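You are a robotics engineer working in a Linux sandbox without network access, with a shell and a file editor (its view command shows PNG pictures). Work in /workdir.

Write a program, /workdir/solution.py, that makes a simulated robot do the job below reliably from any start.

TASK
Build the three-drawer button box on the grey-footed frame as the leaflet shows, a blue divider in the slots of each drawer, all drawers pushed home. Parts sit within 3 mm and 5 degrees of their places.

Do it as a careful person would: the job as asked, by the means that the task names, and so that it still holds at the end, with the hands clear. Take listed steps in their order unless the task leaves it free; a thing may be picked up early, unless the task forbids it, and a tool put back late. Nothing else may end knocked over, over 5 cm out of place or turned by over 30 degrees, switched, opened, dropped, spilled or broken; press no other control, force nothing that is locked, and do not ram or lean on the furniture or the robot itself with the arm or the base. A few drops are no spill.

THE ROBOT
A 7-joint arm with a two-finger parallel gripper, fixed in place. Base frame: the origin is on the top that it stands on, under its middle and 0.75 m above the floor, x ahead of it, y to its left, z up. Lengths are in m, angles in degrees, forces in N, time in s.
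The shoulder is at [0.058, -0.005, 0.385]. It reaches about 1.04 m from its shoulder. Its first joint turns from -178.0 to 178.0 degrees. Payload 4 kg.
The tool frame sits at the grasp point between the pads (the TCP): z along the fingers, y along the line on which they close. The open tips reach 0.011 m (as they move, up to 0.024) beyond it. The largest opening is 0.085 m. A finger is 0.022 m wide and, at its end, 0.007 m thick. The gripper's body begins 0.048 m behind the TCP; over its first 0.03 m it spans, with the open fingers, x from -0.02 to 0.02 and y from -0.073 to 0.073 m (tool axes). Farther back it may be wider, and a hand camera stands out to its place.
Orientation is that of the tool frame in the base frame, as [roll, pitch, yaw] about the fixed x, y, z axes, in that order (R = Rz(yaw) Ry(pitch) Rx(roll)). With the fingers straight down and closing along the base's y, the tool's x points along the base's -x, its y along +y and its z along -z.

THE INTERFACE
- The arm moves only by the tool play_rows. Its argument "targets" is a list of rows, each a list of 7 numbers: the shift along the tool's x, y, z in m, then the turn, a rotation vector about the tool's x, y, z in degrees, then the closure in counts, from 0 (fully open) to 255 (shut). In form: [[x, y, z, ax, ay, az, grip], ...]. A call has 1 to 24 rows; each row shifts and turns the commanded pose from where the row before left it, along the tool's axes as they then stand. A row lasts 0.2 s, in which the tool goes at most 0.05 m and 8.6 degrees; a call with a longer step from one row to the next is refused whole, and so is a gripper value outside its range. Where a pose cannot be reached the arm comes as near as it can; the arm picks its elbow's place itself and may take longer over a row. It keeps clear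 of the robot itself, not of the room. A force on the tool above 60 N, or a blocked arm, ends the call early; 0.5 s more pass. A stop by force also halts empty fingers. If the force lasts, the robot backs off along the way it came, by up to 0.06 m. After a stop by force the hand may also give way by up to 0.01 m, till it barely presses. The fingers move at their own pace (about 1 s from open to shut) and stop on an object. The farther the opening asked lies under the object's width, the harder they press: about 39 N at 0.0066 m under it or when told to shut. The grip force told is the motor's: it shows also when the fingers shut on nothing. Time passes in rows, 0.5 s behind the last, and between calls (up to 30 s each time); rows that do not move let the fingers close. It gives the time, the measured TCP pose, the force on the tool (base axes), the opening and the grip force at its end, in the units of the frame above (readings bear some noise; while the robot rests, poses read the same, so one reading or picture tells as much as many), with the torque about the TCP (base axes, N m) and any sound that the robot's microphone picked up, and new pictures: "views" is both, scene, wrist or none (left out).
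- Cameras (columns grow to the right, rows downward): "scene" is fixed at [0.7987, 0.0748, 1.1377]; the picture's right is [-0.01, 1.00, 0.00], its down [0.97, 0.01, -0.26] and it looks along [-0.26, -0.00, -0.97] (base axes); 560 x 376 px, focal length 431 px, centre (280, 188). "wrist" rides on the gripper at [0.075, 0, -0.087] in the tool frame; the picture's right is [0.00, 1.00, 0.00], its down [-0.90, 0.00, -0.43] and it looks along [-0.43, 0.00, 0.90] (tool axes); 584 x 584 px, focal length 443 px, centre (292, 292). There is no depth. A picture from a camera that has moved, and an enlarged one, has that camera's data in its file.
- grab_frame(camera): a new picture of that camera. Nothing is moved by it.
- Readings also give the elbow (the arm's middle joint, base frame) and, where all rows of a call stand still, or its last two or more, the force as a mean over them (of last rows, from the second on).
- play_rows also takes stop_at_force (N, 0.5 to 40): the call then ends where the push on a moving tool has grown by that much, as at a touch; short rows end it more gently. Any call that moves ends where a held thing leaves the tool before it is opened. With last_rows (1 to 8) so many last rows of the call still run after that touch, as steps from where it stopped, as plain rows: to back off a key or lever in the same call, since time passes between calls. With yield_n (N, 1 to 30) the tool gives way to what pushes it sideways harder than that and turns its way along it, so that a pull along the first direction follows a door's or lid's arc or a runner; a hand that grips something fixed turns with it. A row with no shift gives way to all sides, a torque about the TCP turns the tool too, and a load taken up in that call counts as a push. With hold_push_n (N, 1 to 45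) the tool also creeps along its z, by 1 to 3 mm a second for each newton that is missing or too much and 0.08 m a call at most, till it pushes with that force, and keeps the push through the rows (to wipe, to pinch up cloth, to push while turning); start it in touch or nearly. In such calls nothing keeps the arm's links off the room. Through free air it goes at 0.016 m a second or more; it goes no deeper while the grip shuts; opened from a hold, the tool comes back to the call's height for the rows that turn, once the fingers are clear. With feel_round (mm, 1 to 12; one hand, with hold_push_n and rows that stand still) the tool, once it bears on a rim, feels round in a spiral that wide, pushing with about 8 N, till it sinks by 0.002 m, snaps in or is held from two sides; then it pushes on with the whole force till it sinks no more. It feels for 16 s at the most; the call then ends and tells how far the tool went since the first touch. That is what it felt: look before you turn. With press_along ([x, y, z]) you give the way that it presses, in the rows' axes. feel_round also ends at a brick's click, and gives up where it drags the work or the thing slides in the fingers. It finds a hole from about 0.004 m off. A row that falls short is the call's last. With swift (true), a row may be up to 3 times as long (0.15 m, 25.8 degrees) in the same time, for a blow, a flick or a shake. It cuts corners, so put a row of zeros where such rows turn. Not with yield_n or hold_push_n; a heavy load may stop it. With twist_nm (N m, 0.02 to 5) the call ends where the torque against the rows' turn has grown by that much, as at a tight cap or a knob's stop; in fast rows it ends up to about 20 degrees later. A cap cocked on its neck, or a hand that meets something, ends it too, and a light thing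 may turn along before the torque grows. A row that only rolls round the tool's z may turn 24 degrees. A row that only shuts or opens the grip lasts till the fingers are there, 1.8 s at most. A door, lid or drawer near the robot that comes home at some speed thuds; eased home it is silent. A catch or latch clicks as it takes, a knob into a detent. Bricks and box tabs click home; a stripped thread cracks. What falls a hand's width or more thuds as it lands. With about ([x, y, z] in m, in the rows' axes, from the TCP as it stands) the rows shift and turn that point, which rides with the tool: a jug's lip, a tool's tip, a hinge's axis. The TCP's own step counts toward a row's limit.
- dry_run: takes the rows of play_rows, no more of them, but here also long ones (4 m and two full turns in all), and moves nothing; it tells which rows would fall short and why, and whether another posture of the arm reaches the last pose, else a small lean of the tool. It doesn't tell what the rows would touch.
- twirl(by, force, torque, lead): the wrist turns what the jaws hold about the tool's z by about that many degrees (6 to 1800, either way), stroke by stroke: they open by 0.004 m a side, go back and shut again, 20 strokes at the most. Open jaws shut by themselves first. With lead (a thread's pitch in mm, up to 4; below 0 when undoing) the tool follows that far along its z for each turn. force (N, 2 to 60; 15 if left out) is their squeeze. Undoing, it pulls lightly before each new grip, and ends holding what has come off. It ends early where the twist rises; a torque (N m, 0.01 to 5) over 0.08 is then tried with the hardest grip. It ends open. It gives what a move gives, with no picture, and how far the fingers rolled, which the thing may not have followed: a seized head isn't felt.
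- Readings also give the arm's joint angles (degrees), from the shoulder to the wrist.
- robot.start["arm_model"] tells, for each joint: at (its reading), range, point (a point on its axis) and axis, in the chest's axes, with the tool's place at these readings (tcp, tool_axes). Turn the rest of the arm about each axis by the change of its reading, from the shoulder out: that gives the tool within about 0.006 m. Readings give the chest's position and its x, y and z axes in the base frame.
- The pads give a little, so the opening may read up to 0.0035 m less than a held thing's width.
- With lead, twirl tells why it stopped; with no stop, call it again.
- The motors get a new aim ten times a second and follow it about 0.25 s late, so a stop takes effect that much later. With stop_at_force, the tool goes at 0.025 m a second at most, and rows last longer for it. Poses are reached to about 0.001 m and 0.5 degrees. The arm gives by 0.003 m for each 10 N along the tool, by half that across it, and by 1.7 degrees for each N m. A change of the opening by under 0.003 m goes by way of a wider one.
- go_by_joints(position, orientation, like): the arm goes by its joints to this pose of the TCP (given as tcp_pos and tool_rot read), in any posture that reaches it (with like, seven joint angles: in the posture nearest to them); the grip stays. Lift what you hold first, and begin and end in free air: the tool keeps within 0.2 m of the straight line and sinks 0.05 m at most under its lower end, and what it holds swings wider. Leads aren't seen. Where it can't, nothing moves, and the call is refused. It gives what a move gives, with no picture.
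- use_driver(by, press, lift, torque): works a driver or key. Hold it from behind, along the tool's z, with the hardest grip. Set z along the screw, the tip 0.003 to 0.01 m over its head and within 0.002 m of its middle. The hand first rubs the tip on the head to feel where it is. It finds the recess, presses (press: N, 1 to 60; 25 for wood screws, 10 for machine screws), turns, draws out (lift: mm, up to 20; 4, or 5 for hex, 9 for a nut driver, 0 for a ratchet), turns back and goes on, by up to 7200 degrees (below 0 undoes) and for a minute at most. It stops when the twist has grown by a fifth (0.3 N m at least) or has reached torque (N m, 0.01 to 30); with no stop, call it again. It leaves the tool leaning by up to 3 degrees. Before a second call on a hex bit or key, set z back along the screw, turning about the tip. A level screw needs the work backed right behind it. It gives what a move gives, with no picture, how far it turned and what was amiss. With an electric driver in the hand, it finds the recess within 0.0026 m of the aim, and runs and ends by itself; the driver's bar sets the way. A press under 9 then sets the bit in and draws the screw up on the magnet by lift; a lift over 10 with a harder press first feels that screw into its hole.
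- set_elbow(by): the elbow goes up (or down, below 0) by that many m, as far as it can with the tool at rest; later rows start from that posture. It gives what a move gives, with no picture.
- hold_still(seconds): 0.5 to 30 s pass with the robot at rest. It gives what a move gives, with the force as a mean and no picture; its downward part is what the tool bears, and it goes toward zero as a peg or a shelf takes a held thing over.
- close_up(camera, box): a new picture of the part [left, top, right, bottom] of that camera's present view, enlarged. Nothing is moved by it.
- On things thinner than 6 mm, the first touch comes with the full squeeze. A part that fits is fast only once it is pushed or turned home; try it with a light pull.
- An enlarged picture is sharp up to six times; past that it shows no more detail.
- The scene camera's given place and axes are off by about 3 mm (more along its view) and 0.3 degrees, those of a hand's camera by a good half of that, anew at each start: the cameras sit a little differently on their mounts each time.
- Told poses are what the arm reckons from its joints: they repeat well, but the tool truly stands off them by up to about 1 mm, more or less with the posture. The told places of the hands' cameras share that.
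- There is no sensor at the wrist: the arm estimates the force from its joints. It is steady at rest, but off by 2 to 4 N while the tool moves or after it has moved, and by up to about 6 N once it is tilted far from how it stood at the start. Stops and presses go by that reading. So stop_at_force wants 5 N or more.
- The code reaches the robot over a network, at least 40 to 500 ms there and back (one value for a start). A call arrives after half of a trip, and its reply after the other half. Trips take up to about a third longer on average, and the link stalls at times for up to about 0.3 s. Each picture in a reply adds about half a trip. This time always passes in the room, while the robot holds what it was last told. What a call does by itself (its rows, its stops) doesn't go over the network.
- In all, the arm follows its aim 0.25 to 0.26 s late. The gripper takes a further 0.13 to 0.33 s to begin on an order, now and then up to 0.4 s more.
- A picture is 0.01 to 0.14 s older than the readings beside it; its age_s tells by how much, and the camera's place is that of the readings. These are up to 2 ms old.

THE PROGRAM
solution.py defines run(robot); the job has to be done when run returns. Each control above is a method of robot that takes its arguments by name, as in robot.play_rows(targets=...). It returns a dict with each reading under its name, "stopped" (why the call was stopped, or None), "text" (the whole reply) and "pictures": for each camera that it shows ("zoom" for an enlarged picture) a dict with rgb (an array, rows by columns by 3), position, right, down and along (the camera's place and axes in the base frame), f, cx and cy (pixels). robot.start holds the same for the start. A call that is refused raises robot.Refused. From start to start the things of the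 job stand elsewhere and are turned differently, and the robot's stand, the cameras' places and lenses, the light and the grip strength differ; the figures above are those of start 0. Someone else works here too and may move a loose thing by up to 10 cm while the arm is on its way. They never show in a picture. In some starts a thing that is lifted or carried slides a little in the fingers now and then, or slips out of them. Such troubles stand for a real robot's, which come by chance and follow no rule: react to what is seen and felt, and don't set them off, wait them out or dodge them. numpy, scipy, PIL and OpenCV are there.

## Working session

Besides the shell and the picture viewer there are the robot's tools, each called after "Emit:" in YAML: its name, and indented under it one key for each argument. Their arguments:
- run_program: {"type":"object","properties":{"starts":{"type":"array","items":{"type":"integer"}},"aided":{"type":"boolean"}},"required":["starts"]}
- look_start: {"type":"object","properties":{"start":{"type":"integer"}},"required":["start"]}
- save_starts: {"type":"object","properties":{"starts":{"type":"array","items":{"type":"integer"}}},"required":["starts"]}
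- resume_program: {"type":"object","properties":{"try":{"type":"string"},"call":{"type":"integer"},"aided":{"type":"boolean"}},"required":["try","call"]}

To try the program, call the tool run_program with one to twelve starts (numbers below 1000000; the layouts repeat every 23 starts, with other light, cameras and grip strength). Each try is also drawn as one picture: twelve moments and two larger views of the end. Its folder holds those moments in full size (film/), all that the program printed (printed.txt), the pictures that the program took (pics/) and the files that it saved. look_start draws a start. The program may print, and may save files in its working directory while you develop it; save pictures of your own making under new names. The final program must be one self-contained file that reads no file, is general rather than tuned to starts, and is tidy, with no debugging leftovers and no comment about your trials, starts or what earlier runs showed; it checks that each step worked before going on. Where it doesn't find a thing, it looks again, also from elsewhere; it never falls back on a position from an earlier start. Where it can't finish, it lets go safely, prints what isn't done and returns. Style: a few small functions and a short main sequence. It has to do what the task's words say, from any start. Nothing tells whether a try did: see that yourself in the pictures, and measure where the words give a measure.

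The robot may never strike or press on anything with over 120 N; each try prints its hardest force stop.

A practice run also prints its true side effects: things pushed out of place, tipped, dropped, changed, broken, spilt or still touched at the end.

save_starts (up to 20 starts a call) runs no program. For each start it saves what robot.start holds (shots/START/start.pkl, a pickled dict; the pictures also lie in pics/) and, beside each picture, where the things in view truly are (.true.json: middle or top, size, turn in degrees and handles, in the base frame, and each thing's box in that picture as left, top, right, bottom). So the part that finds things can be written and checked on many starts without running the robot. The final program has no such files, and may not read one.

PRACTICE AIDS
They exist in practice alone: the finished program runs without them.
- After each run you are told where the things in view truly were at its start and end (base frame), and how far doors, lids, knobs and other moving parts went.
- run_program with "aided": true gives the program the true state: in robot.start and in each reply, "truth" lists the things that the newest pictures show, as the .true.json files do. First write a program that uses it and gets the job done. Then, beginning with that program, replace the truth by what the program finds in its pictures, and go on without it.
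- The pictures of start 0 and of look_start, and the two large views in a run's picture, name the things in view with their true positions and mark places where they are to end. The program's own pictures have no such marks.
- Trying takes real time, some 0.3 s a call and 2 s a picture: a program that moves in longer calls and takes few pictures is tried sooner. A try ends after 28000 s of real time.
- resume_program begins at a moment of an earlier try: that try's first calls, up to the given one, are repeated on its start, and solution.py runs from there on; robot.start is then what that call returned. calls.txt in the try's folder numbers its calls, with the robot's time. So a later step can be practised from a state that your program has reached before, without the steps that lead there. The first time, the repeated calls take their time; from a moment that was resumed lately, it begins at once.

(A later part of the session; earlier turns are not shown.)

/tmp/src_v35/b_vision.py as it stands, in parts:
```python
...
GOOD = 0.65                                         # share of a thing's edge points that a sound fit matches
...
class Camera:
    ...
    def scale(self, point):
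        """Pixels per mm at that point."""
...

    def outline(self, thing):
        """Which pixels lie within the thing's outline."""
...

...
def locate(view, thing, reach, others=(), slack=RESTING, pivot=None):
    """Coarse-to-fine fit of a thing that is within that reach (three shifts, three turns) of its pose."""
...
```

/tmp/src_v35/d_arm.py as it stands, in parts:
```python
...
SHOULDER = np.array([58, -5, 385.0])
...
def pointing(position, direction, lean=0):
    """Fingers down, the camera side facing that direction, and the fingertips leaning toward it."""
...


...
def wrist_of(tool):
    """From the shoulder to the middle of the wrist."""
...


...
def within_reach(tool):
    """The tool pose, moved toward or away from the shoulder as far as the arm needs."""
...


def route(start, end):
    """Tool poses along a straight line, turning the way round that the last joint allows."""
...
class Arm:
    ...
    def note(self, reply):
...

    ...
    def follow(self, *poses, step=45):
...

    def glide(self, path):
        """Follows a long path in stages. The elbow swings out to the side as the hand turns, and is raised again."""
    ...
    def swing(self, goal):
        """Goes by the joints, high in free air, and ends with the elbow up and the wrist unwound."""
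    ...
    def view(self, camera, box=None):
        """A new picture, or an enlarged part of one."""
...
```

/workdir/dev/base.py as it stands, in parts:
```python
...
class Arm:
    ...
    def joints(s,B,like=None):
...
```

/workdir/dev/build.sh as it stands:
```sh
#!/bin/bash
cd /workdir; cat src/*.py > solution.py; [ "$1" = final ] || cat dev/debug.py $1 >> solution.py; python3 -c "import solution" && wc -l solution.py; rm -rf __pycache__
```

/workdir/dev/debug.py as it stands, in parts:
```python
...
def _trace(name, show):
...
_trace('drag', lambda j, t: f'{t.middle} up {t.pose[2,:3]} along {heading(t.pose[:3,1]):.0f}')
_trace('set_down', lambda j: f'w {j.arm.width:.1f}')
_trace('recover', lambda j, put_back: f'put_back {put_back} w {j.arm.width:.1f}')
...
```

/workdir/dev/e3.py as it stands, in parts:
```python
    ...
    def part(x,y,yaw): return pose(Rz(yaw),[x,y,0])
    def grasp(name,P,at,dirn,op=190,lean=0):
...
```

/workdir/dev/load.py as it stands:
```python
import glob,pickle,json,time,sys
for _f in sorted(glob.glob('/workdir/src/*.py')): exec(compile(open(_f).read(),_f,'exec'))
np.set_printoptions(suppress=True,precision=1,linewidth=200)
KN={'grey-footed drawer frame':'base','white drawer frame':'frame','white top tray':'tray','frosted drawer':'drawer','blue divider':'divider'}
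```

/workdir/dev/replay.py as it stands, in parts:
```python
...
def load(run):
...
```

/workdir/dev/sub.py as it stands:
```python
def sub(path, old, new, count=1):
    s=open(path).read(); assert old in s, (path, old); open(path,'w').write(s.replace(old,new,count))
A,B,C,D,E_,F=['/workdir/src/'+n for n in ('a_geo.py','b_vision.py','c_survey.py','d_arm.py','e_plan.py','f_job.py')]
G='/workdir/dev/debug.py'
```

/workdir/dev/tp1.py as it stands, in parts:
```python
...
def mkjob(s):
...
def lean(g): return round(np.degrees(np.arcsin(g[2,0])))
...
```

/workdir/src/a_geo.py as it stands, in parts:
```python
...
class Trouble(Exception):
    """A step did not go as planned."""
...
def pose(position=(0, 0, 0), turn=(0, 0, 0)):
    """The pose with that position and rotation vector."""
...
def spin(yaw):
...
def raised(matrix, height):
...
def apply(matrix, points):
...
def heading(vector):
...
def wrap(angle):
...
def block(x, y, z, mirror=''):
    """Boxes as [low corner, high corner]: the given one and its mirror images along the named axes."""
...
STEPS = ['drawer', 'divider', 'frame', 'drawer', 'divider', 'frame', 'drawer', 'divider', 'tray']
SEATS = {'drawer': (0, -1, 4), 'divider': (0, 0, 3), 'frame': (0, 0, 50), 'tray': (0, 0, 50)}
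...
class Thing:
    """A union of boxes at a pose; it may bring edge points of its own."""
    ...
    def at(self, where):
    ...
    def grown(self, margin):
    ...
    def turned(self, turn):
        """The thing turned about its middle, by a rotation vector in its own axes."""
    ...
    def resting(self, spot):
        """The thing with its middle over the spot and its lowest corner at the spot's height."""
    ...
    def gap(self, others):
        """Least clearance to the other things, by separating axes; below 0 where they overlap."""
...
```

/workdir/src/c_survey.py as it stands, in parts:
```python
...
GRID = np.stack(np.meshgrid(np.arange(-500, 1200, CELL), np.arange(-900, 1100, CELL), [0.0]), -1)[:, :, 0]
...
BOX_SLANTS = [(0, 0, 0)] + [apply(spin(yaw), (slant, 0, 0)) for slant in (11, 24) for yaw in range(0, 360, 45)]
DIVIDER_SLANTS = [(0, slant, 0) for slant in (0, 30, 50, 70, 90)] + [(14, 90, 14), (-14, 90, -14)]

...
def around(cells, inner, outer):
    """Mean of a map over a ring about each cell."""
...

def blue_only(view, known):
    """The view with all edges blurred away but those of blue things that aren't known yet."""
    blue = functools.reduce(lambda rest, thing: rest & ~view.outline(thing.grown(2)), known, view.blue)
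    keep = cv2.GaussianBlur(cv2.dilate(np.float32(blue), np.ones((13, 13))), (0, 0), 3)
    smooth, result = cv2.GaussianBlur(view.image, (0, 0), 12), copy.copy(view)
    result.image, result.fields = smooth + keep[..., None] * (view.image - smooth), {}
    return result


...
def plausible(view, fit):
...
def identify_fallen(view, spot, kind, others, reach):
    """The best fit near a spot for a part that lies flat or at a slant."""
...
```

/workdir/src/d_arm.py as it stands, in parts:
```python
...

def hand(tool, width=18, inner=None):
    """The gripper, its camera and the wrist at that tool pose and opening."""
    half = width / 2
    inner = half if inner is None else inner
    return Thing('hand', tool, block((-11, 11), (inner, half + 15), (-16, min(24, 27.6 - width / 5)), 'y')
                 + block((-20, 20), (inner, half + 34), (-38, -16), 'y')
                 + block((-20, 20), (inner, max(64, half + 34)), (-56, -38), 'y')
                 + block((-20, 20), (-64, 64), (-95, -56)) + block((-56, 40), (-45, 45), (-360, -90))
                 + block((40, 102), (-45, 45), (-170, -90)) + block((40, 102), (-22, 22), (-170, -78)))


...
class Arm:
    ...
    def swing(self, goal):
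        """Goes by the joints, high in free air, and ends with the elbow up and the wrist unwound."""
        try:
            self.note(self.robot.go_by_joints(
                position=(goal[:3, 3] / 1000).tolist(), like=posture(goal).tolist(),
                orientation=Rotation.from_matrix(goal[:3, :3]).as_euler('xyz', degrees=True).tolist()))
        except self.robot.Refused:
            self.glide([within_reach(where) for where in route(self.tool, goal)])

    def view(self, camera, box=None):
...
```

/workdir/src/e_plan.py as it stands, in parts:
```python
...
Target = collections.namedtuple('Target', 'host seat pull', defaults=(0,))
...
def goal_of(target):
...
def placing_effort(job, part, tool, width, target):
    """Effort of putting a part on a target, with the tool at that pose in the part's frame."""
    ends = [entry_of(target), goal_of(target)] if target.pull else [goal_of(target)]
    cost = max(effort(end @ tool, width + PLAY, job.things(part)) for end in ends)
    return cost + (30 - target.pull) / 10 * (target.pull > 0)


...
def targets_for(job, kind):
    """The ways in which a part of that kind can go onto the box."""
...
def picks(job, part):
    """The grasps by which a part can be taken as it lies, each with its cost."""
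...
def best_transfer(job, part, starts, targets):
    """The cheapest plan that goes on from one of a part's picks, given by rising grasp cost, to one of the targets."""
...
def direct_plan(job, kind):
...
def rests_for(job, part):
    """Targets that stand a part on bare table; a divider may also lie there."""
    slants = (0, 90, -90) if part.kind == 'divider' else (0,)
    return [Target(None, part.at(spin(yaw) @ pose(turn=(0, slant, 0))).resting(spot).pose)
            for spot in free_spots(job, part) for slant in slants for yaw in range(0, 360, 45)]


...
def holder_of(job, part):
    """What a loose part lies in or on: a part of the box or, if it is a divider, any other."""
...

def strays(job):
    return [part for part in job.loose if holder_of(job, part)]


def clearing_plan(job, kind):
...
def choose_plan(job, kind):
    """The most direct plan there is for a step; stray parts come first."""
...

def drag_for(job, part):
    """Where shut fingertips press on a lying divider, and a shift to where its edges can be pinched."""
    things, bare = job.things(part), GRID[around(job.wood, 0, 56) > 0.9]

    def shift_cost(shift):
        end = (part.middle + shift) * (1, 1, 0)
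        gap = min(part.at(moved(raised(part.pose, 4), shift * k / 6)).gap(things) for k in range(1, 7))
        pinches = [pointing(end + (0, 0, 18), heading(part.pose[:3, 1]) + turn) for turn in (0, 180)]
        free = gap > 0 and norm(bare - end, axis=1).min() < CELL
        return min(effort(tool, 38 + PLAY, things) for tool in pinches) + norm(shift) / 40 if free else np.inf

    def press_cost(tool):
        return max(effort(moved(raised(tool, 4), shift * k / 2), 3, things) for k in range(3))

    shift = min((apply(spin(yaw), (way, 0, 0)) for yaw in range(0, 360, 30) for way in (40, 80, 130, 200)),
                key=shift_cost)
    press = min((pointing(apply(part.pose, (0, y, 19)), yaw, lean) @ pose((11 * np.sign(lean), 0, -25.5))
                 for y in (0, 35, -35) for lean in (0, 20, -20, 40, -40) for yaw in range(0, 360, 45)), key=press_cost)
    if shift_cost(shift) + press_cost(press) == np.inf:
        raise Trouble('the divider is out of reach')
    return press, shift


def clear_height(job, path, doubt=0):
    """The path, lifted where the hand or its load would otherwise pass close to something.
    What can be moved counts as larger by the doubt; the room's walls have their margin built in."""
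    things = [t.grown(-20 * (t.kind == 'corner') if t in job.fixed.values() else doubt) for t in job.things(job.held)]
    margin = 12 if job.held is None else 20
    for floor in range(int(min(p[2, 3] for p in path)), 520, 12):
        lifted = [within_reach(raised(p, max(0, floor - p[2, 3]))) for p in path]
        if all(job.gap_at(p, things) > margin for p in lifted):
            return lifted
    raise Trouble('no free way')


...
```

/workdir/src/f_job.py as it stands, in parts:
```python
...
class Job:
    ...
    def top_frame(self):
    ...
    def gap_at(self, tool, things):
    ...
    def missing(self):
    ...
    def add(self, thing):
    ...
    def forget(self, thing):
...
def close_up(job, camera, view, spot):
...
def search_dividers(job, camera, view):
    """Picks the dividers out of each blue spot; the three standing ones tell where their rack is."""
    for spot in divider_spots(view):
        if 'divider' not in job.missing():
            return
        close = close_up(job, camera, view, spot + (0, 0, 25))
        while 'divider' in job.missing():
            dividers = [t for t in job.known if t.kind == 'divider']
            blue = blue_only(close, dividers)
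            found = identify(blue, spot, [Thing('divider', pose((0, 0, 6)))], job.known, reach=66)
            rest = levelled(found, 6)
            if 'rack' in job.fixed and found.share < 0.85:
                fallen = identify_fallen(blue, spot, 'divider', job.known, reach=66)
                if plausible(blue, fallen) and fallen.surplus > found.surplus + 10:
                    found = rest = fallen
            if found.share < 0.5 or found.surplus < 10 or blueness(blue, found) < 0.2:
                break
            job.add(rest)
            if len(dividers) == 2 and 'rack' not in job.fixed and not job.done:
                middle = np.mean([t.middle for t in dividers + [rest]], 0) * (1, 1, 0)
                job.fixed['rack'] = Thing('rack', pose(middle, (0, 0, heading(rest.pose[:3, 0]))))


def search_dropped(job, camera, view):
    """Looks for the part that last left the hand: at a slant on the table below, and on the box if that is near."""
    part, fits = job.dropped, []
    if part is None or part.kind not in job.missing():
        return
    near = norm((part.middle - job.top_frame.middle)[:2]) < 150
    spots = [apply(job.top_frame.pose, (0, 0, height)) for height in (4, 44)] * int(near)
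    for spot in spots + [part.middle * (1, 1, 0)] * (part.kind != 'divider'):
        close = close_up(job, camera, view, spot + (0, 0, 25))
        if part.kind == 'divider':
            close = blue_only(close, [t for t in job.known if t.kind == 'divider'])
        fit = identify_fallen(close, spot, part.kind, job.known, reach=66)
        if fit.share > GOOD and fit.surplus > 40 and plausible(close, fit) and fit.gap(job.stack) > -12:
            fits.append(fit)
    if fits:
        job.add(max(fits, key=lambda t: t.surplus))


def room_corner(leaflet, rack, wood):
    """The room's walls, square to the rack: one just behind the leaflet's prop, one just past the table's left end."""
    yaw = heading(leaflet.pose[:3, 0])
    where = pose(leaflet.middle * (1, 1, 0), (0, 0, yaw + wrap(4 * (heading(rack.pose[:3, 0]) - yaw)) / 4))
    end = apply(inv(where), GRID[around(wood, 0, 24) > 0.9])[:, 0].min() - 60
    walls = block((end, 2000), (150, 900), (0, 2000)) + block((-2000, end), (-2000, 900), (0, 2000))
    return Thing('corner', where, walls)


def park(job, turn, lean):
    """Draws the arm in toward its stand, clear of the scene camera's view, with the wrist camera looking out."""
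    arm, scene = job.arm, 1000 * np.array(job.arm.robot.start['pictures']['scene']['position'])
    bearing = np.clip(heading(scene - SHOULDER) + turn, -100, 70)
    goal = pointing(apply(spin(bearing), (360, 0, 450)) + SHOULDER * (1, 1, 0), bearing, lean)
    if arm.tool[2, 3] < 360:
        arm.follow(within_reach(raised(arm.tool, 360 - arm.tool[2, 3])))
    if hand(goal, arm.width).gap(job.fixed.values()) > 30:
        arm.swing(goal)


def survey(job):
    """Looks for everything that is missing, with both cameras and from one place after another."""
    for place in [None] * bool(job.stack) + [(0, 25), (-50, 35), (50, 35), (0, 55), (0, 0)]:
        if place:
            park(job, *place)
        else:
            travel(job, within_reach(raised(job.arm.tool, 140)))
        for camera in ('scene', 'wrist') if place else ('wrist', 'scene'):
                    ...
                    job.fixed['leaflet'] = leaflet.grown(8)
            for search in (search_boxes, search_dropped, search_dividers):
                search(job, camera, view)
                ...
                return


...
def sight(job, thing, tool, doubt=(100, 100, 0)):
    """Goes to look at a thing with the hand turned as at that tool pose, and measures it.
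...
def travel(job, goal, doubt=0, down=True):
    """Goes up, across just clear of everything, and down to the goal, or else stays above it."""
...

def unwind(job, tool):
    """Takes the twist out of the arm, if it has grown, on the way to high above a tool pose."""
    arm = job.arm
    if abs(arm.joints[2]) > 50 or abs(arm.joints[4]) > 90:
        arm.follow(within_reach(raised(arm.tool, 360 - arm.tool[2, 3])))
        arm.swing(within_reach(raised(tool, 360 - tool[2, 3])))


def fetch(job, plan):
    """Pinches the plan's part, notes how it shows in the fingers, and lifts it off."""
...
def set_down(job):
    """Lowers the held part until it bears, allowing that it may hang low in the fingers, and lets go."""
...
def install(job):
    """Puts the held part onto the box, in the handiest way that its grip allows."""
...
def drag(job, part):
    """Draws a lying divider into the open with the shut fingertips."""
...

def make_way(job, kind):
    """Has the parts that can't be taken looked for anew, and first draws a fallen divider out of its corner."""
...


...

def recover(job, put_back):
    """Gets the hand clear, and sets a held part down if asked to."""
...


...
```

View /workdir/runs/036_start15/film.png

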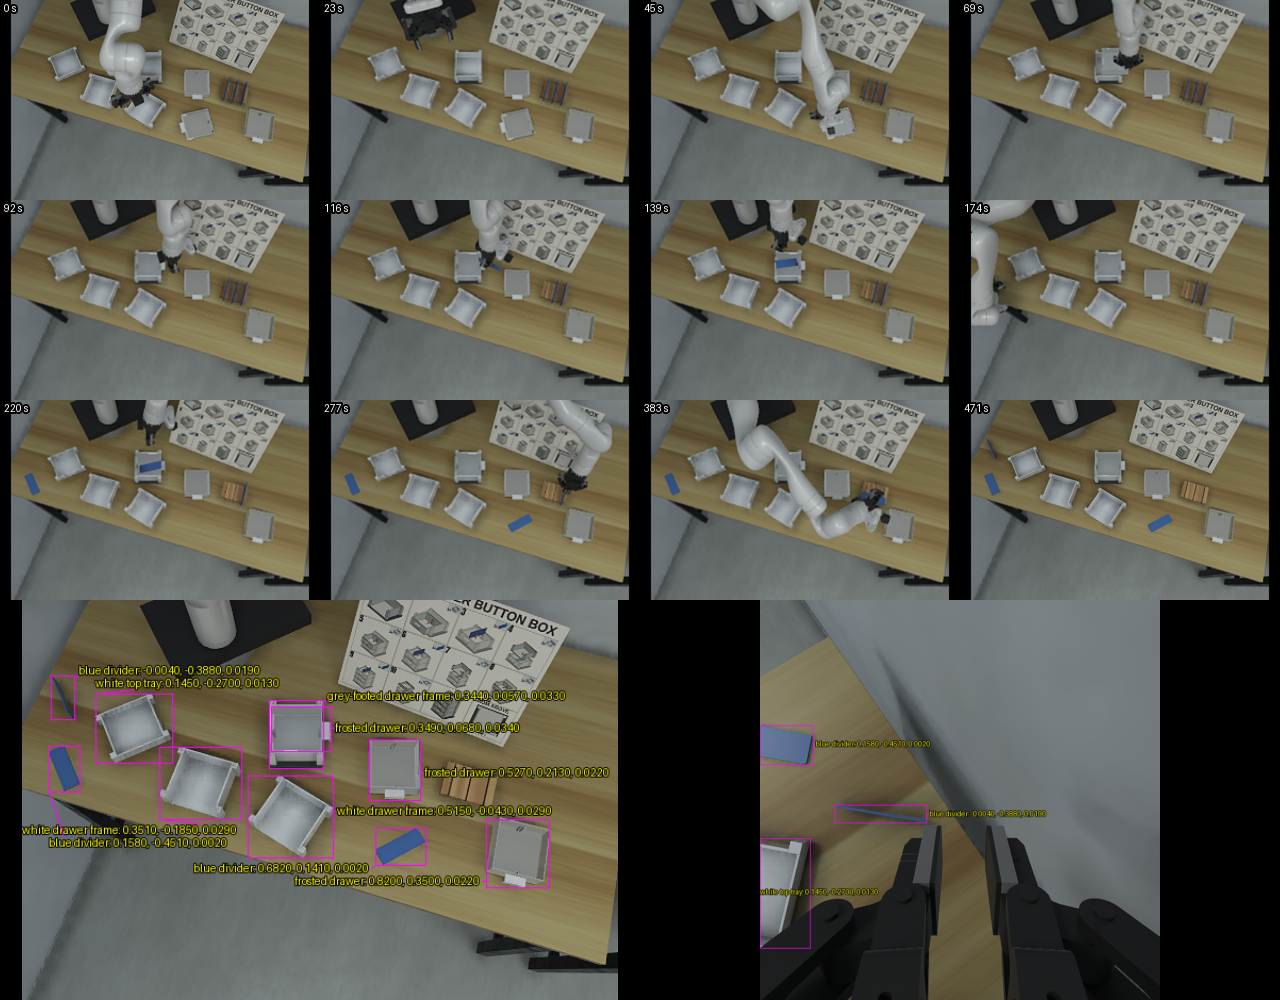

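```bash
cd /workdir && python3 - <<'EOF'
import pickle,numpy as np
np.set_printoptions(suppress=True,precision=2,linewidth=200)
start,log=pickle.load(open('runs/036_start15/log.pkl','rb'))
print([ (j['range']) for j in start['arm_model']['joints']] if 'joints' in start['arm_model'] else start['arm_model'])
for i in range(174,188):
    n,kw,r=log[i]
    print(i+1,n,{k:v for k,v in kw.items() if k!='targets'} , r['tcp_pos'],r['tool_rot'],r['joint angles'],r['stopped'] and r['stopped'][:200]) if isinstance(r,dict) else print(i+1,n,r)
print(log[184][2]['text'])
st=pickle.load(open('runs/036_start15/state183.pkl','rb'))[0]
for k,t in st['fixed'].items(): print(k,t[1][:3,3],np.degrees(np.arctan2(t[1][1,0],t[1][0,0])),t[2].tolist() if k=='corner' else '')
EOF
```

```text
{'at': [17.77, 36.04, 45.09, 91.73, -27.65, 63.76, -145.87], 'range': [[-175.0, 175.0], [-126.0, 126.0], [-175.0, 175.0], [2.0, 145.0], [-175.0, 175.0], [-117.0, 117.0], [-175.0, 175.0]], 'point': [[0.06, 0.0, -0.1283], [0.0616, -0.0051, 0.0], [0.1814, 0.0266, 0.1702], [0.3014, 0.0698, 0.3376], [0.4583, -0.0302, 0.2434], [0.537, -0.0836, 0.1968], [0.5375, -0.0837, 0.0293]], 'axis': [[0.0, 0.0, 1.0], [-0.3053, 0.9523, 0.0], [-0.5602, -0.1796, -0.8086], [0.3299, 0.8471, -0.4167], [-0.7426, 0.5054, 0.4395], [0.5627, 0.8266, 0.0002], [-0.0025, 0.0015, 1.0]], 'slides': [False, False, False, False, False, False, False], 'tcp': [0.5379, -0.0839, -0.1127], 'tool_axes': [[-1.0, 0.0021, -0.0025], [0.0021, 1.0, -0.0015], [0.0025, -0.0015, -1.0]]}
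175 play_rows {} [0.535, 0.1751, 0.1913] [-139.9, -23.6, -17.1] [-42.5, 70.6, -74.1, 128.3, -51.2, -34.5, 59.1] None
176 set_elbow {'by': 0.3} [0.5349, 0.1755, 0.1916] [-139.9, -23.7, -16.9] [-12.1, 40.3, -19.3, 129.2, 46.0, -28.3, -55.6] None
177 play_rows {} [0.5067, 0.0841, 0.1908] [-147.6, -25.7, -50.3] [17.1, 32.5, 3.3, 142.3, -7.8, -35.0, -49.7] None
178 play_rows {} [0.4447, 0.0295, 0.1908] [-153.8, -27.5, -76.6] [51.2, 32.4, 30.4, 143.0, -50.1, -19.8, -46.8] None
179 set_elbow {'by': 0.3} [0.4448, 0.0297, 0.1908] [-153.8, -27.5, -76.6] [46.3, 31.3, 23.6, 142.9, -56.2, -22.8, -40.6] None
180 play_rows {} [0.0015, -0.389, 0.1901] [179.9, -29.8, 180.0] [-62.0, 35.9, 20.2, 115.1, -152.1, -40.1, 56.3] None
181 play_rows {'stop_at_force': 10} [0.0029, -0.3888, 0.0956] [180.0, -29.8, -179.9] [-61.0, 49.6, 21.7, 116.4, -150.7, -26.4, 49.1] None
182 play_rows {'stop_at_force': 10} [0.0034, -0.3893, 0.0624] [-179.8, -30.0, 179.9] [-60.0, 54.9, 22.7, 115.8, -151.3, -22.1, 47.2] stopped in row 11: the force on the tool changed by as much as was asked; the commanded pose now lies on the row's line, as far along as the tool got
183 play_rows {} [0.0033, -0.3892, 0.0623] [-179.8, -30.0, 179.9] [-60.0, 54.9, 22.7, 115.8, -151.3, -22.1, 47.2] None
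184 play_rows {} [0.0024, -0.3888, 0.3599] [-179.8, -29.9, 179.9] [-62.5, 17.8, 17.8, 102.9, -154.0, -67.8, 68.1] None
185 go_by_joints {'position': [-0.004, -0.388, 0.36], 'like': [-99.19526754251693, 13.643070247442873, 0.0, 99.67026162742194, 0.0, 66.68666812513518, 99.19526754251689], 'orientation': [180.0, 0.0, -2.5444437451708134e-14]} [-0.1117, -0.421, 0.3762] [166.2, -42.2, -115.4] [-83.4, 4.2, 11.5, 126.7, -114.9, -29.1, 100.4] the force on the tool passed its limit at 67 N (the readings are from after the stop); the commanded pose is now the measured one
186 play_rows {} [-0.0893, -0.3925, 0.3203] [170.2, -33.3, -91.1] [-155.8, 7.5, -46.9, 131.7, -154.3, -9.5, 172.8] None
187 play_rows {} [-0.0718, -0.3744, 0.285] [172.7, -27.1, -75.7] [-175.3, 23.0, -70.7, 130.5, -137.6, -18.5, 176.0] None
188 play_rows {} [-0.0717, -0.3745, 0.2852] [172.7, -27.0, -75.8] [-175.3, 22.9, -70.7, 130.4, -137.7, -18.6, 176.1] None
clock: 432.9
tcp_pos: [-0.1117, -0.421, 0.3762]
tool_rot: [166.2, -42.2, -115.4]
force: [2.4, 5.5, -0.1]
ft_torque: [0.2, 0.25, 0.07]
gripper_width: 0.0191
grasp_force: 0.0
joint angles: [-83.4, 4.2, 11.5, 126.7, -114.9, -29.1, 100.4]
elbow: [0.0579, -0.0329, 0.8039]
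chest position: [0.0001, -0.0, 0.3848]
chest axes: [[1.0, -0.0001, 0.0], [0.0001, 1.0, 0.0], [0.0, 0.0, 1.0]]
stops so far: 1, the hardest at 67 N
stopped: the force on the tool passed its limit at 67 N (the readings are from after the stop); the commanded pose is now the measured one
stand [0. 0. 0.] 0.0 
table [0. 0. 0.] 0.0 
leaflet [420.33 338.61   0.45] 37.6589579488936 
rack [634.84 348.52  -0.89] 44.888341092882676 
corner [374.26 398.75   0.  ] 44.81992099272863 [[[-945.9360630218482, 150.0, 0.0], [2000.0, 900.0, 2000.0]], [[-2000.0, -2000.0, 0.0], [-945.9360630218482, 900.0, 2000.0]]]
```

```bash
cd /workdir && cat > /tmp/steep.py <<'EOF'
exec(open('/workdir/dev/tp1.py').read().split("if __name__")[0])
for s in range(23):
    job=mkjob(s); out=[]
    for kind in STEPS[:7]:
        p=direct_plan(job,kind); part=p.part or [t for t in job.loose if t.kind==kind][0]
        job.wood=np.where(norm((GRID-part.middle)[...,:2],axis=2)<90,1,job.wood).astype(np.float32)
        job.forget(part); part.pose=goal_of(targets_for(job,kind)[0]); job.stack.append(part)
        if kind=='drawer':
            job.loose.append(job.stack.pop())
            ps=[q for q in picks(job,part) if not q.grasp.roll]
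            cells=GRID[around(job.wood,0,100)>0.95]; r=norm((cells-SHOULDER)[:,:2],axis=1)
            out.append(f"{sorted({lean(q.grasp.closed) for q in ps})} r {r.min():.0f}-{r.max():.0f} n600 {np.sum((r>600)&(r<720))}")
            job.stack.append(job.loose.pop())
    print(s,' | '.join(out),flush=True)
EOF
timeout 550 python3 /tmp/steep.py
```

```text
0 [-45, -30, -15, 0, 15, 30, 45] r 336-892 n600 0 | [-45, -30, -15, 0, 15, 30, 45] r 171-892 n600 244 | [-45, -30, -15, 0, 15, 30, 45] r 143-892 n600 723
1 [-45, -30, -15, 0, 15, 30, 45] r 368-1035 n600 9 | [-45, -30, -15, 0, 15, 30, 45] r 318-1035 n600 579 | [-45, -30, -15, 0, 15, 30, 45] r 142-1035 n600 606
2 [-45, -30, -15, 0, 15, 30, 45] r 143-950 n600 126 | [-45, -30, -15, 0, 15, 30, 45] r 143-950 n600 386 | [-45, -30, -15, 0, 15, 30, 45] r 141-950 n600 797
3 [-45, -30, -15, 0, 15, 30, 45] r 182-1123 n600 74 | [-45, -30, -15, 0, 15, 30, 45] r 182-1123 n600 407 | [-45, -30, -15, 0, 15, 30, 45] r 130-1123 n600 632
4 [-45, -30, -15, 0, 15] r 144-984 n600 2 | [-45, -30, -15, 0, 15] r 144-984 n600 386 | [-45, -30, -15, 0, 15] r 136-984 n600 688
5 [-45, -30, -15, 0, 15] r 199-994 n600 206 | [-45, -30, -15, 0, 15] r 199-994 n600 390 | [-45, -30, -15, 0, 15] r 164-998 n600 601
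6 [-45, -30, -15, 0, 15, 30, 45] r 215-973 n600 115 | [-45, -30, -15, 0, 15, 30, 45] r 215-973 n600 400 | [-45, -30, -15, 0, 15, 30, 45] r 138-973 n600 714
7 [-45, -30, -15, 0, 15, 30, 45] r 259-979 n600 164 | [-45, -30, -15, 0, 15, 30] r 131-979 n600 437 | [-45, -30, -15, 0, 15, 30] r 131-979 n600 592
8 [-30, -15, 0, 15, 30, 45] r 308-1060 n600 104 | [-30, -15, 0, 15, 30, 45] r 286-1060 n600 325 | [-30, -15, 0, 15, 30, 45] r 144-1060 n600 386
9 [-45, -30, -15, 0, 15, 30] r 198-1060 n600 168 | [-45, -30, -15, 0, 15, 30] r 198-1060 n600 480 | [-45, -30, -15, 0, 15, 30] r 151-1060 n600 574
10 [-45, -30, -15, 0, 15] r 221-1002 n600 262 | [-45, -30, -15, 0, 15] r 221-1002 n600 506 | [-45, -30, -15, 0, 15] r 172-1002 n600 547
11 [-30, -15, 0, 15, 30, 45] r 134-1091 n600 0 | [-30, -15, 0, 15, 30, 45] r 134-1091 n600 110 | [-15, 0, 15, 30, 45] r 134-1091 n600 232
12 [-45, -30, -15, 0, 15, 30, 45] r 584-966 n600 113 | [-45, -30, -15, 0, 15, 30, 45] r 313-966 n600 340 | [-45, -30, -15, 0, 15, 30, 45] r 157-966 n600 570
13 [-45, -30, -15, 0, 15, 30] r 253-998 n600 19 | [-45, -30, -15, 0, 15, 30, 45] r 253-998 n600 308 | [-45, -30, -15, 0, 15, 30, 45] r 154-998 n600 687
14 [-45, -30, -15, 0, 15] r 148-990 n600 0 | [-45, -30, -15, 0, 15] r 148-990 n600 494 | [-45, -30, -15, 0, 15] r 143-990 n600 583
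15 [-45, -30, -15, 0, 15, 30] r 232-917 n600 0 | [-45, -30, -15, 0, 15, 30] r 232-917 n600 472 | [-45, -30, -15, 0, 15, 30] r 232-988 n600 549
16 [-30, -15, 0, 15, 30, 45] r 281-1134 n600 78 | [-30, -15, 0, 15, 30, 45] r 281-1134 n600 245 | [-30, -15, 0, 15, 30, 45] r 166-1134 n600 574
17 [-30, -15, 0, 15, 30, 45] r 287-1102 n600 584 | [-30, -15, 0, 15, 30, 45] r 149-1102 n600 746 | [-30, -15, 0, 15, 30, 45] r 142-1102 n600 857
18 [-45, -30, -15, 0, 15, 30, 45] r 137-1020 n600 92 | [-45, -30, -15, 0, 15, 30, 45] r 137-1020 n600 239 | [-45, -30, -15, 0, 15, 30, 45] r 137-1020 n600 637
19 [-45, -30] r 134-1001 n600 29 | [-45, -30] r 134-1001 n600 409 | [-45, -30, -15, 15] r 134-1001 n600 717
20 [-45, -30, -15, 0, 15, 30, 45] r 562-944 n600 228 | [-45, -30, -15, 0, 15, 30, 45] r 334-944 n600 466 | [-45, -30, -15, 0, 15, 30, 45] r 203-944 n600 617
21 [-45, -30, -15, 0, 15, 30, 45] r 282-1134 n600 125 | [-45, -30, -15, 0, 15, 30, 45] r 158-1134 n600 233 | [-45, -30, -15, 0, 15, 30, 45] r 145-1134 n600 362
22 [-45, -30, -15, 0, 15, 30, 45] r 217-993 n600 21 | [-45, -30, -15, 0, 15, 30, 45] r 217-993 n600 403 | [-45, -30, -15, 0, 15, 30, 45] r 138-1005 n600 508
```

```bash
cd /workdir && cat > /tmp/ed4.py <<'EOF'
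exec(open('/workdir/dev/sub.py').read())
# vision
sub(C, "DIVIDER_SLANTS = [(0, slant, 0) for slant in (0, 30, 50, 70, 90)] + [(14, 90, 14), (-14, 90, -14)]",
       "DIVIDER_SLANTS = [(0, 30, 0), (0, 50, 0), (0, 70, 0), (0, 90, 0), (14, 90, 14), (-14, 90, -14)]")
sub(C, """def blue_only(view, known):
    \"\"\"The view with all edges blurred away but those of blue things that aren't known yet.\"\"\"
    blue = functools.reduce(lambda rest, thing: rest & ~view.outline(thing.grown(2)), known, view.blue)
    keep = cv2.GaussianBlur(cv2.dilate(np.float32(blue), np.ones((13, 13))), (0, 0), 3)
""", """def unknown_blue(view, known):
    return functools.reduce(lambda rest, thing: rest & ~view.outline(thing.grown(2)), known, view.blue)


def blue_only(view, known):
    \"\"\"The view with all edges blurred away but those of blue things that aren't known yet.\"\"\"
    keep = cv2.GaussianBlur(cv2.dilate(np.float32(unknown_blue(view, known)), np.ones((13, 13))), (0, 0), 3)
""")
sub(F, """            if 'rack' in job.fixed and found.share < 0.85:
                fallen = identify_fallen(blue, spot, 'divider', job.known, reach=66)
                if plausible(blue, fallen) and fallen.surplus > found.surplus + 10:
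""", """            if 'rack' in job.fixed:
                fallen = identify_fallen(blue, spot, 'divider', job.known, reach=66)
                if plausible(blue, fallen) and fallen.surplus > found.surplus + 10 and abs(fallen.pose[2, 2]) < 0.9:
""")
s=open(F).read(); a=s.index('def search_dropped'); b=s.index('def room_corner')
s=s[:a]+'''def search_dropped(job, camera, view):
    """Looks for the box part that last left the hand: at a slant on the table below, and on the box if that is near."""
    part, fits = job.dropped, []
    if part is None or part.kind not in set(job.missing()) - {'divider'}:
        return
    near = norm((part.middle - job.top_frame.middle)[:2]) < 150
    for spot in [part.middle * (1, 1, 0)] + [apply(job.top_frame.pose, (0, 0, z)) for z in (4, 44) if near]:
        fit = identify_fallen(close_up(job, camera, view, spot + (0, 0, 25)), spot, part.kind, job.known, reach=66)
        if fit.share > GOOD and fit.surplus > 40 and plausible(view, fit) and fit.gap(job.stack) > -12:
            fits.append(fit)
    if fits:
        job.add(max(fits, key=lambda t: t.surplus))


def search_inside(job, camera, view):
    """Looks for a divider inside the other parts. Unless it stands in the slots, it is taken to lie on the floor."""
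    for part in [t for t in job.loose + job.stack[1:][-1:] if t.kind != 'divider' and 'rack' in job.fixed]:
        dividers = [t for t in [*job.known, job.held] if t and t.kind == 'divider']
        opening = Thing('opening', part.pose, block((-45, 45), (-48, 48), (15, 16)))
        area = np.sum(unknown_blue(view, dividers) & view.outline(opening)) / view.scale(part.middle) ** 2
        if area > 200 and 'divider' in job.missing():
            seated = Thing('divider', part.pose @ pose(SEATS['divider']))
            fit = locate(close_up(job, camera, view, part.middle), seated, (6, 6, 0, 0, 0, 2), job.known)
            job.add(fit if fit.share > 0.85 else seated.turned((0, 90, 0)).resting(apply(part.pose, (28, 0, 3))))


'''+s[b:]
open(F,'w').write(s)
sub(F, "for search in (search_boxes, search_dropped, search_dividers):", "for search in (search_boxes, search_dropped, search_inside, search_dividers):")
sub(F, """    goal = pointing(apply(spin(bearing), (360, 0, 450)) + SHOULDER * (1, 1, 0), bearing, lean)
    if arm.tool[2, 3] < 360:
        arm.follow(within_reach(raised(arm.tool, 360 - arm.tool[2, 3])))
""", """    goal, high = outward(bearing, 360, 450, lean), raised(arm.tool, max(0, 360 - arm.tool[2, 3]))
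    path = [within_reach(spin(wrap(bearing - heading(wrist_of(high))) * k / 8) @ high) for k in range(8)]
    walls = [t for t in job.fixed.values() if t.kind == 'corner']
    with contextlib.suppress(Trouble):      # a swing goes wide, so the arm first turns away from the walls
        arm.follow(*path[:1 + sum(hand(tool).gap(walls) < 200 for tool in path)])
""")
sub(F, "            travel(job, within_reach(raised(job.arm.tool, 140)))",
       "            travel(job, within_reach(raised(job.arm.tool, min(140, 400 - job.arm.tool[2, 3]))))")
sub(F, '''def unwind(job, tool):
    """Takes the twist out of the arm, if it has grown, on the way to high above a tool pose."""
    arm = job.arm
    if abs(arm.joints[2]) > 50 or abs(arm.joints[4]) > 90:
        arm.follow(within_reach(raised(arm.tool, 360 - arm.tool[2, 3])))
        arm.swing(within_reach(raised(tool, 360 - tool[2, 3])))


''', '')
sub(F, """    unwind(job, tool)
""", """    if abs(arm.joints[2]) > 50 or abs(arm.joints[4]) > 90:      # the arm has grown twisted
        park(job, 0, 0)
""")
s=open(F).read(); a=s.index('def make_way'); b=s.index('def recover')
s=s[:a]+'''def deliver(job):
    """Takes the held part to where its plan leads."""
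    if job.plan.target.host is not None and job.held.kind == STEPS[job.done]:
        install(job)
    else:
        set_down(job)


def tip_out(job, holder):
    """Takes up a part in which a divider lies, turns it over above bare table, and puts it back."""
    if holder is job.stack[-1] and job.done:
        job.loose.append(job.stack.pop())
    plan = tipping_plan(job, holder)
    if plan.part is None:
        raise Trouble(f'the {holder.kind} with the divider in it cannot be taken')
    fetch(job, plan)
    path = tipping_path(job)
    travel(job, path[0])
    for tool in path + path[::-1]:
        job.arm.swing(tool)
    deliver(job)


def make_way(job, kind):
    """Where no part can be taken: tips out a divider that lies in another part, draws one out of its corner,
    or has the parts looked for anew."""
    print(f'No {kind} can be taken as things lie')
    for part in strays(job)[:1] or [t for t in job.loose if t.kind == kind]:
        if part.kind == 'divider' and holder_of(job, part):
            job.forget(part)
            tip_out(job, holder_of(job, part))
        elif part.kind == 'divider' and not part.upright:
            sight(job, part, pointing(part.middle + (0, 0, 40), heading(part.middle - SHOULDER)))
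            job.forget(part)
            drag(job, part)
        else:
            job.forget(part)


def attempt(job, kind):
    """One go at a step of the leaflet: its part is put in, or something is moved to make that possible."""
    if job.missing():
        survey(job)
    if not job.box_seen or 'rack' not in job.fixed:
        raise Trouble('the grey-footed frame or the rack is not to be seen')
    if job.held is None:
        plan = choose_plan(job, kind)
        if plan.part is None:
            return make_way(job, kind)
        fetch(job, plan)
    deliver(job)


'''+s[b:]
open(F,'w').write(s)
# arm
sub(D, """def hand(tool, width=18, inner=None):""", """def outward(bearing, radius, height, lean):
    \"\"\"A tool pose in an upright plane through the shoulder.\"\"\"
    return pointing(apply(spin(bearing), (radius, 0, height)) + SHOULDER * (1, 1, 0), bearing, lean)


def hand(tool, width=18, inner=None):""")
sub(D, """        \"\"\"Goes by the joints, high in free air, and ends with the elbow up and the wrist unwound.\"\"\"
        try:
            self.note(self.robot.go_by_joints(
""", """        \"\"\"Goes by the joints, in free air, and ends with the elbow up and the wrist unwound.\"\"\"
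        try:
            reply = self.note(self.robot.go_by_joints(
""")
sub(D, """            self.glide([within_reach(where) for where in route(self.tool, goal)])
""", """            return self.glide([within_reach(where) for where in route(self.tool, goal)])
        if reply['stopped']:
            raise Trouble(reply['stopped'])
""")
# planning
sub(E_, """    \"\"\"Targets that stand a part on bare table; a divider may also lie there.\"\"\"
    slants = (0, 90, -90) if part.kind == 'divider' else (0,)
    return [Target(None, part.at(spin(yaw) @ pose(turn=(0, slant, 0))).resting(spot).pose)
            for spot in free_spots(job, part) for slant in slants for yaw in range(0, 360, 45)]
""", """    \"\"\"Targets that stand a part on bare table.\"\"\"
    return [Target(None, part.at(spin(yaw)).resting(spot).pose)
            for spot in free_spots(job, part) for yaw in range(0, 360, 45)]
""")
sub(E_, """    return cost + (30 - target.pull) / 10 * (target.pull > 0)
""", """    way = norm(goal_of(target)[:3, 3] - part.middle) * (target.host is None)
    return cost + (30 - target.pull) / 10 * (target.pull > 0) + way / 200
""")
sub(E_, """def strays(job):
    return [part for part in job.loose if holder_of(job, part)]
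""", """def strays(job):
    \"\"\"The loose parts that lie in or on another, dividers first.\"\"\"
    return sorted((part for part in job.loose if holder_of(job, part)), key=lambda t: t.kind != 'divider')
""")
sub(E_, """def drag_for(job, part):""", """def tipping_plan(job, part):
    \"\"\"A plan that takes a part and puts it back, with the fingers leaning backward so that it can be tipped far.\"\"\"
    starts = (p._replace(cost=p.cost + 20 * (1 + p.grasp.closed[2, 0])) for p in picks(job, part))
    targets = targets_for(job, part.kind) if holder_of(job, part) else [Target(None, part.pose)]
    return best_transfer(job, part, starts, targets)


def tipping_path(job):
    \"\"\"Tool poses that turn the held part over, low above the barest table within reach.\"\"\"
    bare, things = around(job.wood, 0, 100), job.things(job.fixed['table'])

    def merit(path):
        below = job.held.at(path[-1] @ job.grip).middle * (1, 1, 0)
        room = min(60, Thing('divider', pose(below)).gap(things)) + min(20, job.gap_at(path[-1], things))
        return bare.flat[norm(GRID - below, axis=2).argmin()] + room / 150

    paths = ([outward(bearing, 700, 170, lean) for lean in range(0, 106, 15)] for bearing in range(-90, 120, 3))
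    return clear_height(job, max(paths, key=merit))


def drag_for(job, part):""")
sub(E_, """    margin = 12 if job.held is None else 20
    for floor in range(int(min(p[2, 3] for p in path)), 520, 12):
""", """    margin, lowest = 12 if job.held is None else 20, min(p[2, 3] for p in path)
    for floor in [lowest, *range(int(lowest) + 12, 520, 12)]:
""")
sub(G, "_trace('set_down',", "_trace('tip_out', lambda j, t: f'{t.kind} {t.middle}')\n_trace('set_down',")
EOF
python3 /tmp/ed4.py && awk 'length>120{print FILENAME": "FNR}' src/*.py; cat runs/036_start3/calls.txt | sed -n 105,116p; echo '{"run":"036_start3","state":109}' > dev/resume.json; ls runs/036_start3/state*; dev/build.sh dev/xr.py
```

```text
105 250.3 s play_rows
106 252.4 s play_rows
107 253.8 s play_rows
108 255.3 s play_rows
109 256.6 s play_rows
110 258.9 s play_rows
111 260.4 s play_rows
112 261.5 s play_rows
113 262.1 s close_up
114 264.4 s close_up
115 269.1 s play_rows
116 271.5 s play_rows
runs/036_start3/state109.pkl
runs/036_start3/state115.pkl
runs/036_start3/state127.pkl
runs/036_start3/state20.pkl
runs/036_start3/state50.pkl
runs/036_start3/state68.pkl
runs/036_start3/state90.pkl
1653 solution.py
```

Emit:
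resume_program:
  try: "036_start3"
  call: 109

```text
start 3: the program crashed; ended at 1920 s after 770 calls; force stops 0; side effects: none; picture: runs/037_start3/film.png
truly, at the start (base frame, m): grey-footed drawer frame middle [0.428, 0.248, 0.033], turned 158.0 degrees; white drawer frame middle [0.298, 0.115, 0.029], turned 35.0 degrees; white drawer frame middle [0.484, 0.016, 0.029], turned 16.0 degrees; white top tray middle [0.29, -0.166, 0.013], turned 97.0 degrees; frosted drawer middle [0.565, 0.429, 0.022], turned 55.0 degrees; blue divider middle [0.677, 0.462, 0.025], turned 45.0 degrees; frosted drawer middle [0.702, 0.293, 0.022], turned -145.0 degrees; blue divider middle [0.705, 0.49, 0.025], turned 45.0 degrees; frosted drawer middle [0.629, 0.143, 0.022], turned 58.0 degrees; blue divider middle [0.733, 0.518, 0.025], turned 45.0 degrees; leaflet middle [0.404, 0.594, 0.133], turned 39.0 degrees
truly, at the end (base frame, m): grey-footed drawer frame middle [0.433, 0.225, 0.033], turned 162.0 degrees; white drawer frame middle [0.298, 0.115, 0.029], turned 35.0 degrees; white drawer frame middle [0.484, 0.016, 0.029], turned 16.0 degrees; white top tray middle [0.29, -0.166, 0.013], turned 97.0 degrees; frosted drawer middle [0.437, 0.236, 0.034], turned 162.0 degrees; blue divider middle [0.403, 0.238, 0.017], turned 140.0 degrees; frosted drawer middle [0.766, 0.299, 0.022], turned -146.0 degrees; blue divider middle [0.705, 0.49, 0.025], turned 45.0 degrees; frosted drawer middle [0.629, 0.143, 0.022], turned 58.0 degrees; blue divider middle [0.733, 0.518, 0.025], turned 45.0 degrees
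fy frame share 0.59 surplus -12 blue 0.03 n 335 [-114.3  190.1    0.1] yaw -75.16 tilt 0.02,-0.16
[1890.1 c766]    v182 identify 0 share 0.63 surplus -21 blue 0.03 n 472 [-107.8  185.3    7.1] yaw -77.62 tilt -0.01,-0.11
[1890.1 c767]    v183 free drawer share 0.67 surplus 91 mid [450.8 226.4  74.6] up [0.03, -0.06, 1.0]
[1890.1 c767]    v183 fallen drawer share 0.88 surplus 110 blue 0.24 mid [436.7 238.5  28.1] low 6.3 up [0.0, -0.0, 1.0]
[1890.1 c768]    v184 free drawer share 0.81 surplus 148 mid [446.1 230.8  60.9] up [-0.02, -0.0, 1.0]
[1890.1 c768]    v184 fallen drawer share 0.91 surplus 117 blue 0.24 mid [436.7 238.4  28.3] low 6.5 up [0.0, -0.0, 1.0]
[1890.1 c769]    v185 free drawer share 0.79 surplus 149 mid [458.3 221.8  94.9] up [-0.02, -0.01, 1.0]
[1890.1 c769]    v185 fallen drawer share 0.88 surplus 109 blue 0.24 mid [436.6 238.5  28.2] low 6.4 up [0.0, -0.0, 1.0]
[1890.1 c770]    v186 search_inside divider share 0.65 n 126 d [1.5 0.5 0.3] [-0.03, 0.01, -0.11] [432.3 229.9  10.1] yaw 161.90 tilt 0.20,-0.10
No drawer can be taken as things lie
[1890.1 c770] tip_out base [434.2 226.4  34.5]
[1890.1 c770] END real 1682 done 0
Traceback (most recent call last):
  File "solution.py", line 1649, in run
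    build(job)
    ~~~~~^^^^^
  File "solution.py", line 1508, in build
    trouble = attempt(job, STEPS[job.done])
  File "solution.py", line 1622, in attempt
    return _attempt0(job, kind)
  File "solution.py", line 1483, in attempt
    return make_way(job, kind)
  File "solution.py", line 1465, in make_way
    tip_out(job, holder_of(job, part))
    ~~~~~~~^^^^^^^^^^^^^^^^^^^^^^^^^^^
  File "solution.py", line 1591, in g
    _S['job'] = job; _p(name, show(job, *a, **k)); return f(job, *a, **k)
                                                          ~^^^^^^^^^^^^^^
  File "solution.py", line 1447, in tip_out
    plan = tipping_plan(job, holder)
  File "solution.py", line 977, in tipping_plan
    targets = targets_for(job, part.kind) if holder_of(job, part) else [Target(None, part.pose)]
              ~~~~~~~~~~~^^^^^^^^^^^^^^^^
  File "solution.py", line 855, in targets_for
    return [Target(host, pose(SEATS[kind], (0, 0, turn)), pull) for turn in turns for pull in pulls]
                              ~~~~~^^^^^^
KeyError: 'base'
```

```bash
cd /workdir; ls; ls runs | tail -20; wc -l src/*.py; cat dev/build.sh
```

```text
dev
pics
runs
shots
solution.py
src
start0
033_start19
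033_start4
033_start8
034_start10
034_start12
034_start13
034_start19
035_start23
035_start24
035_start25
035_start26
035_start27
035_start28
035_start29
035_start30
036_start15
036_start21
036_start3
036_start8
037_start3
  188 src/a_geo.py
  181 src/b_vision.py
  205 src/c_survey.py
  177 src/d_arm.py
  295 src/e_plan.py
  476 src/f_job.py
 1522 total
#!/bin/bash
cd /workdir; cat src/*.py > solution.py; [ "$1" = final ] || cat dev/debug.py $1 >> solution.py; python3 -c "import solution" && wc -l solution.py; rm -rf __pycache__
```

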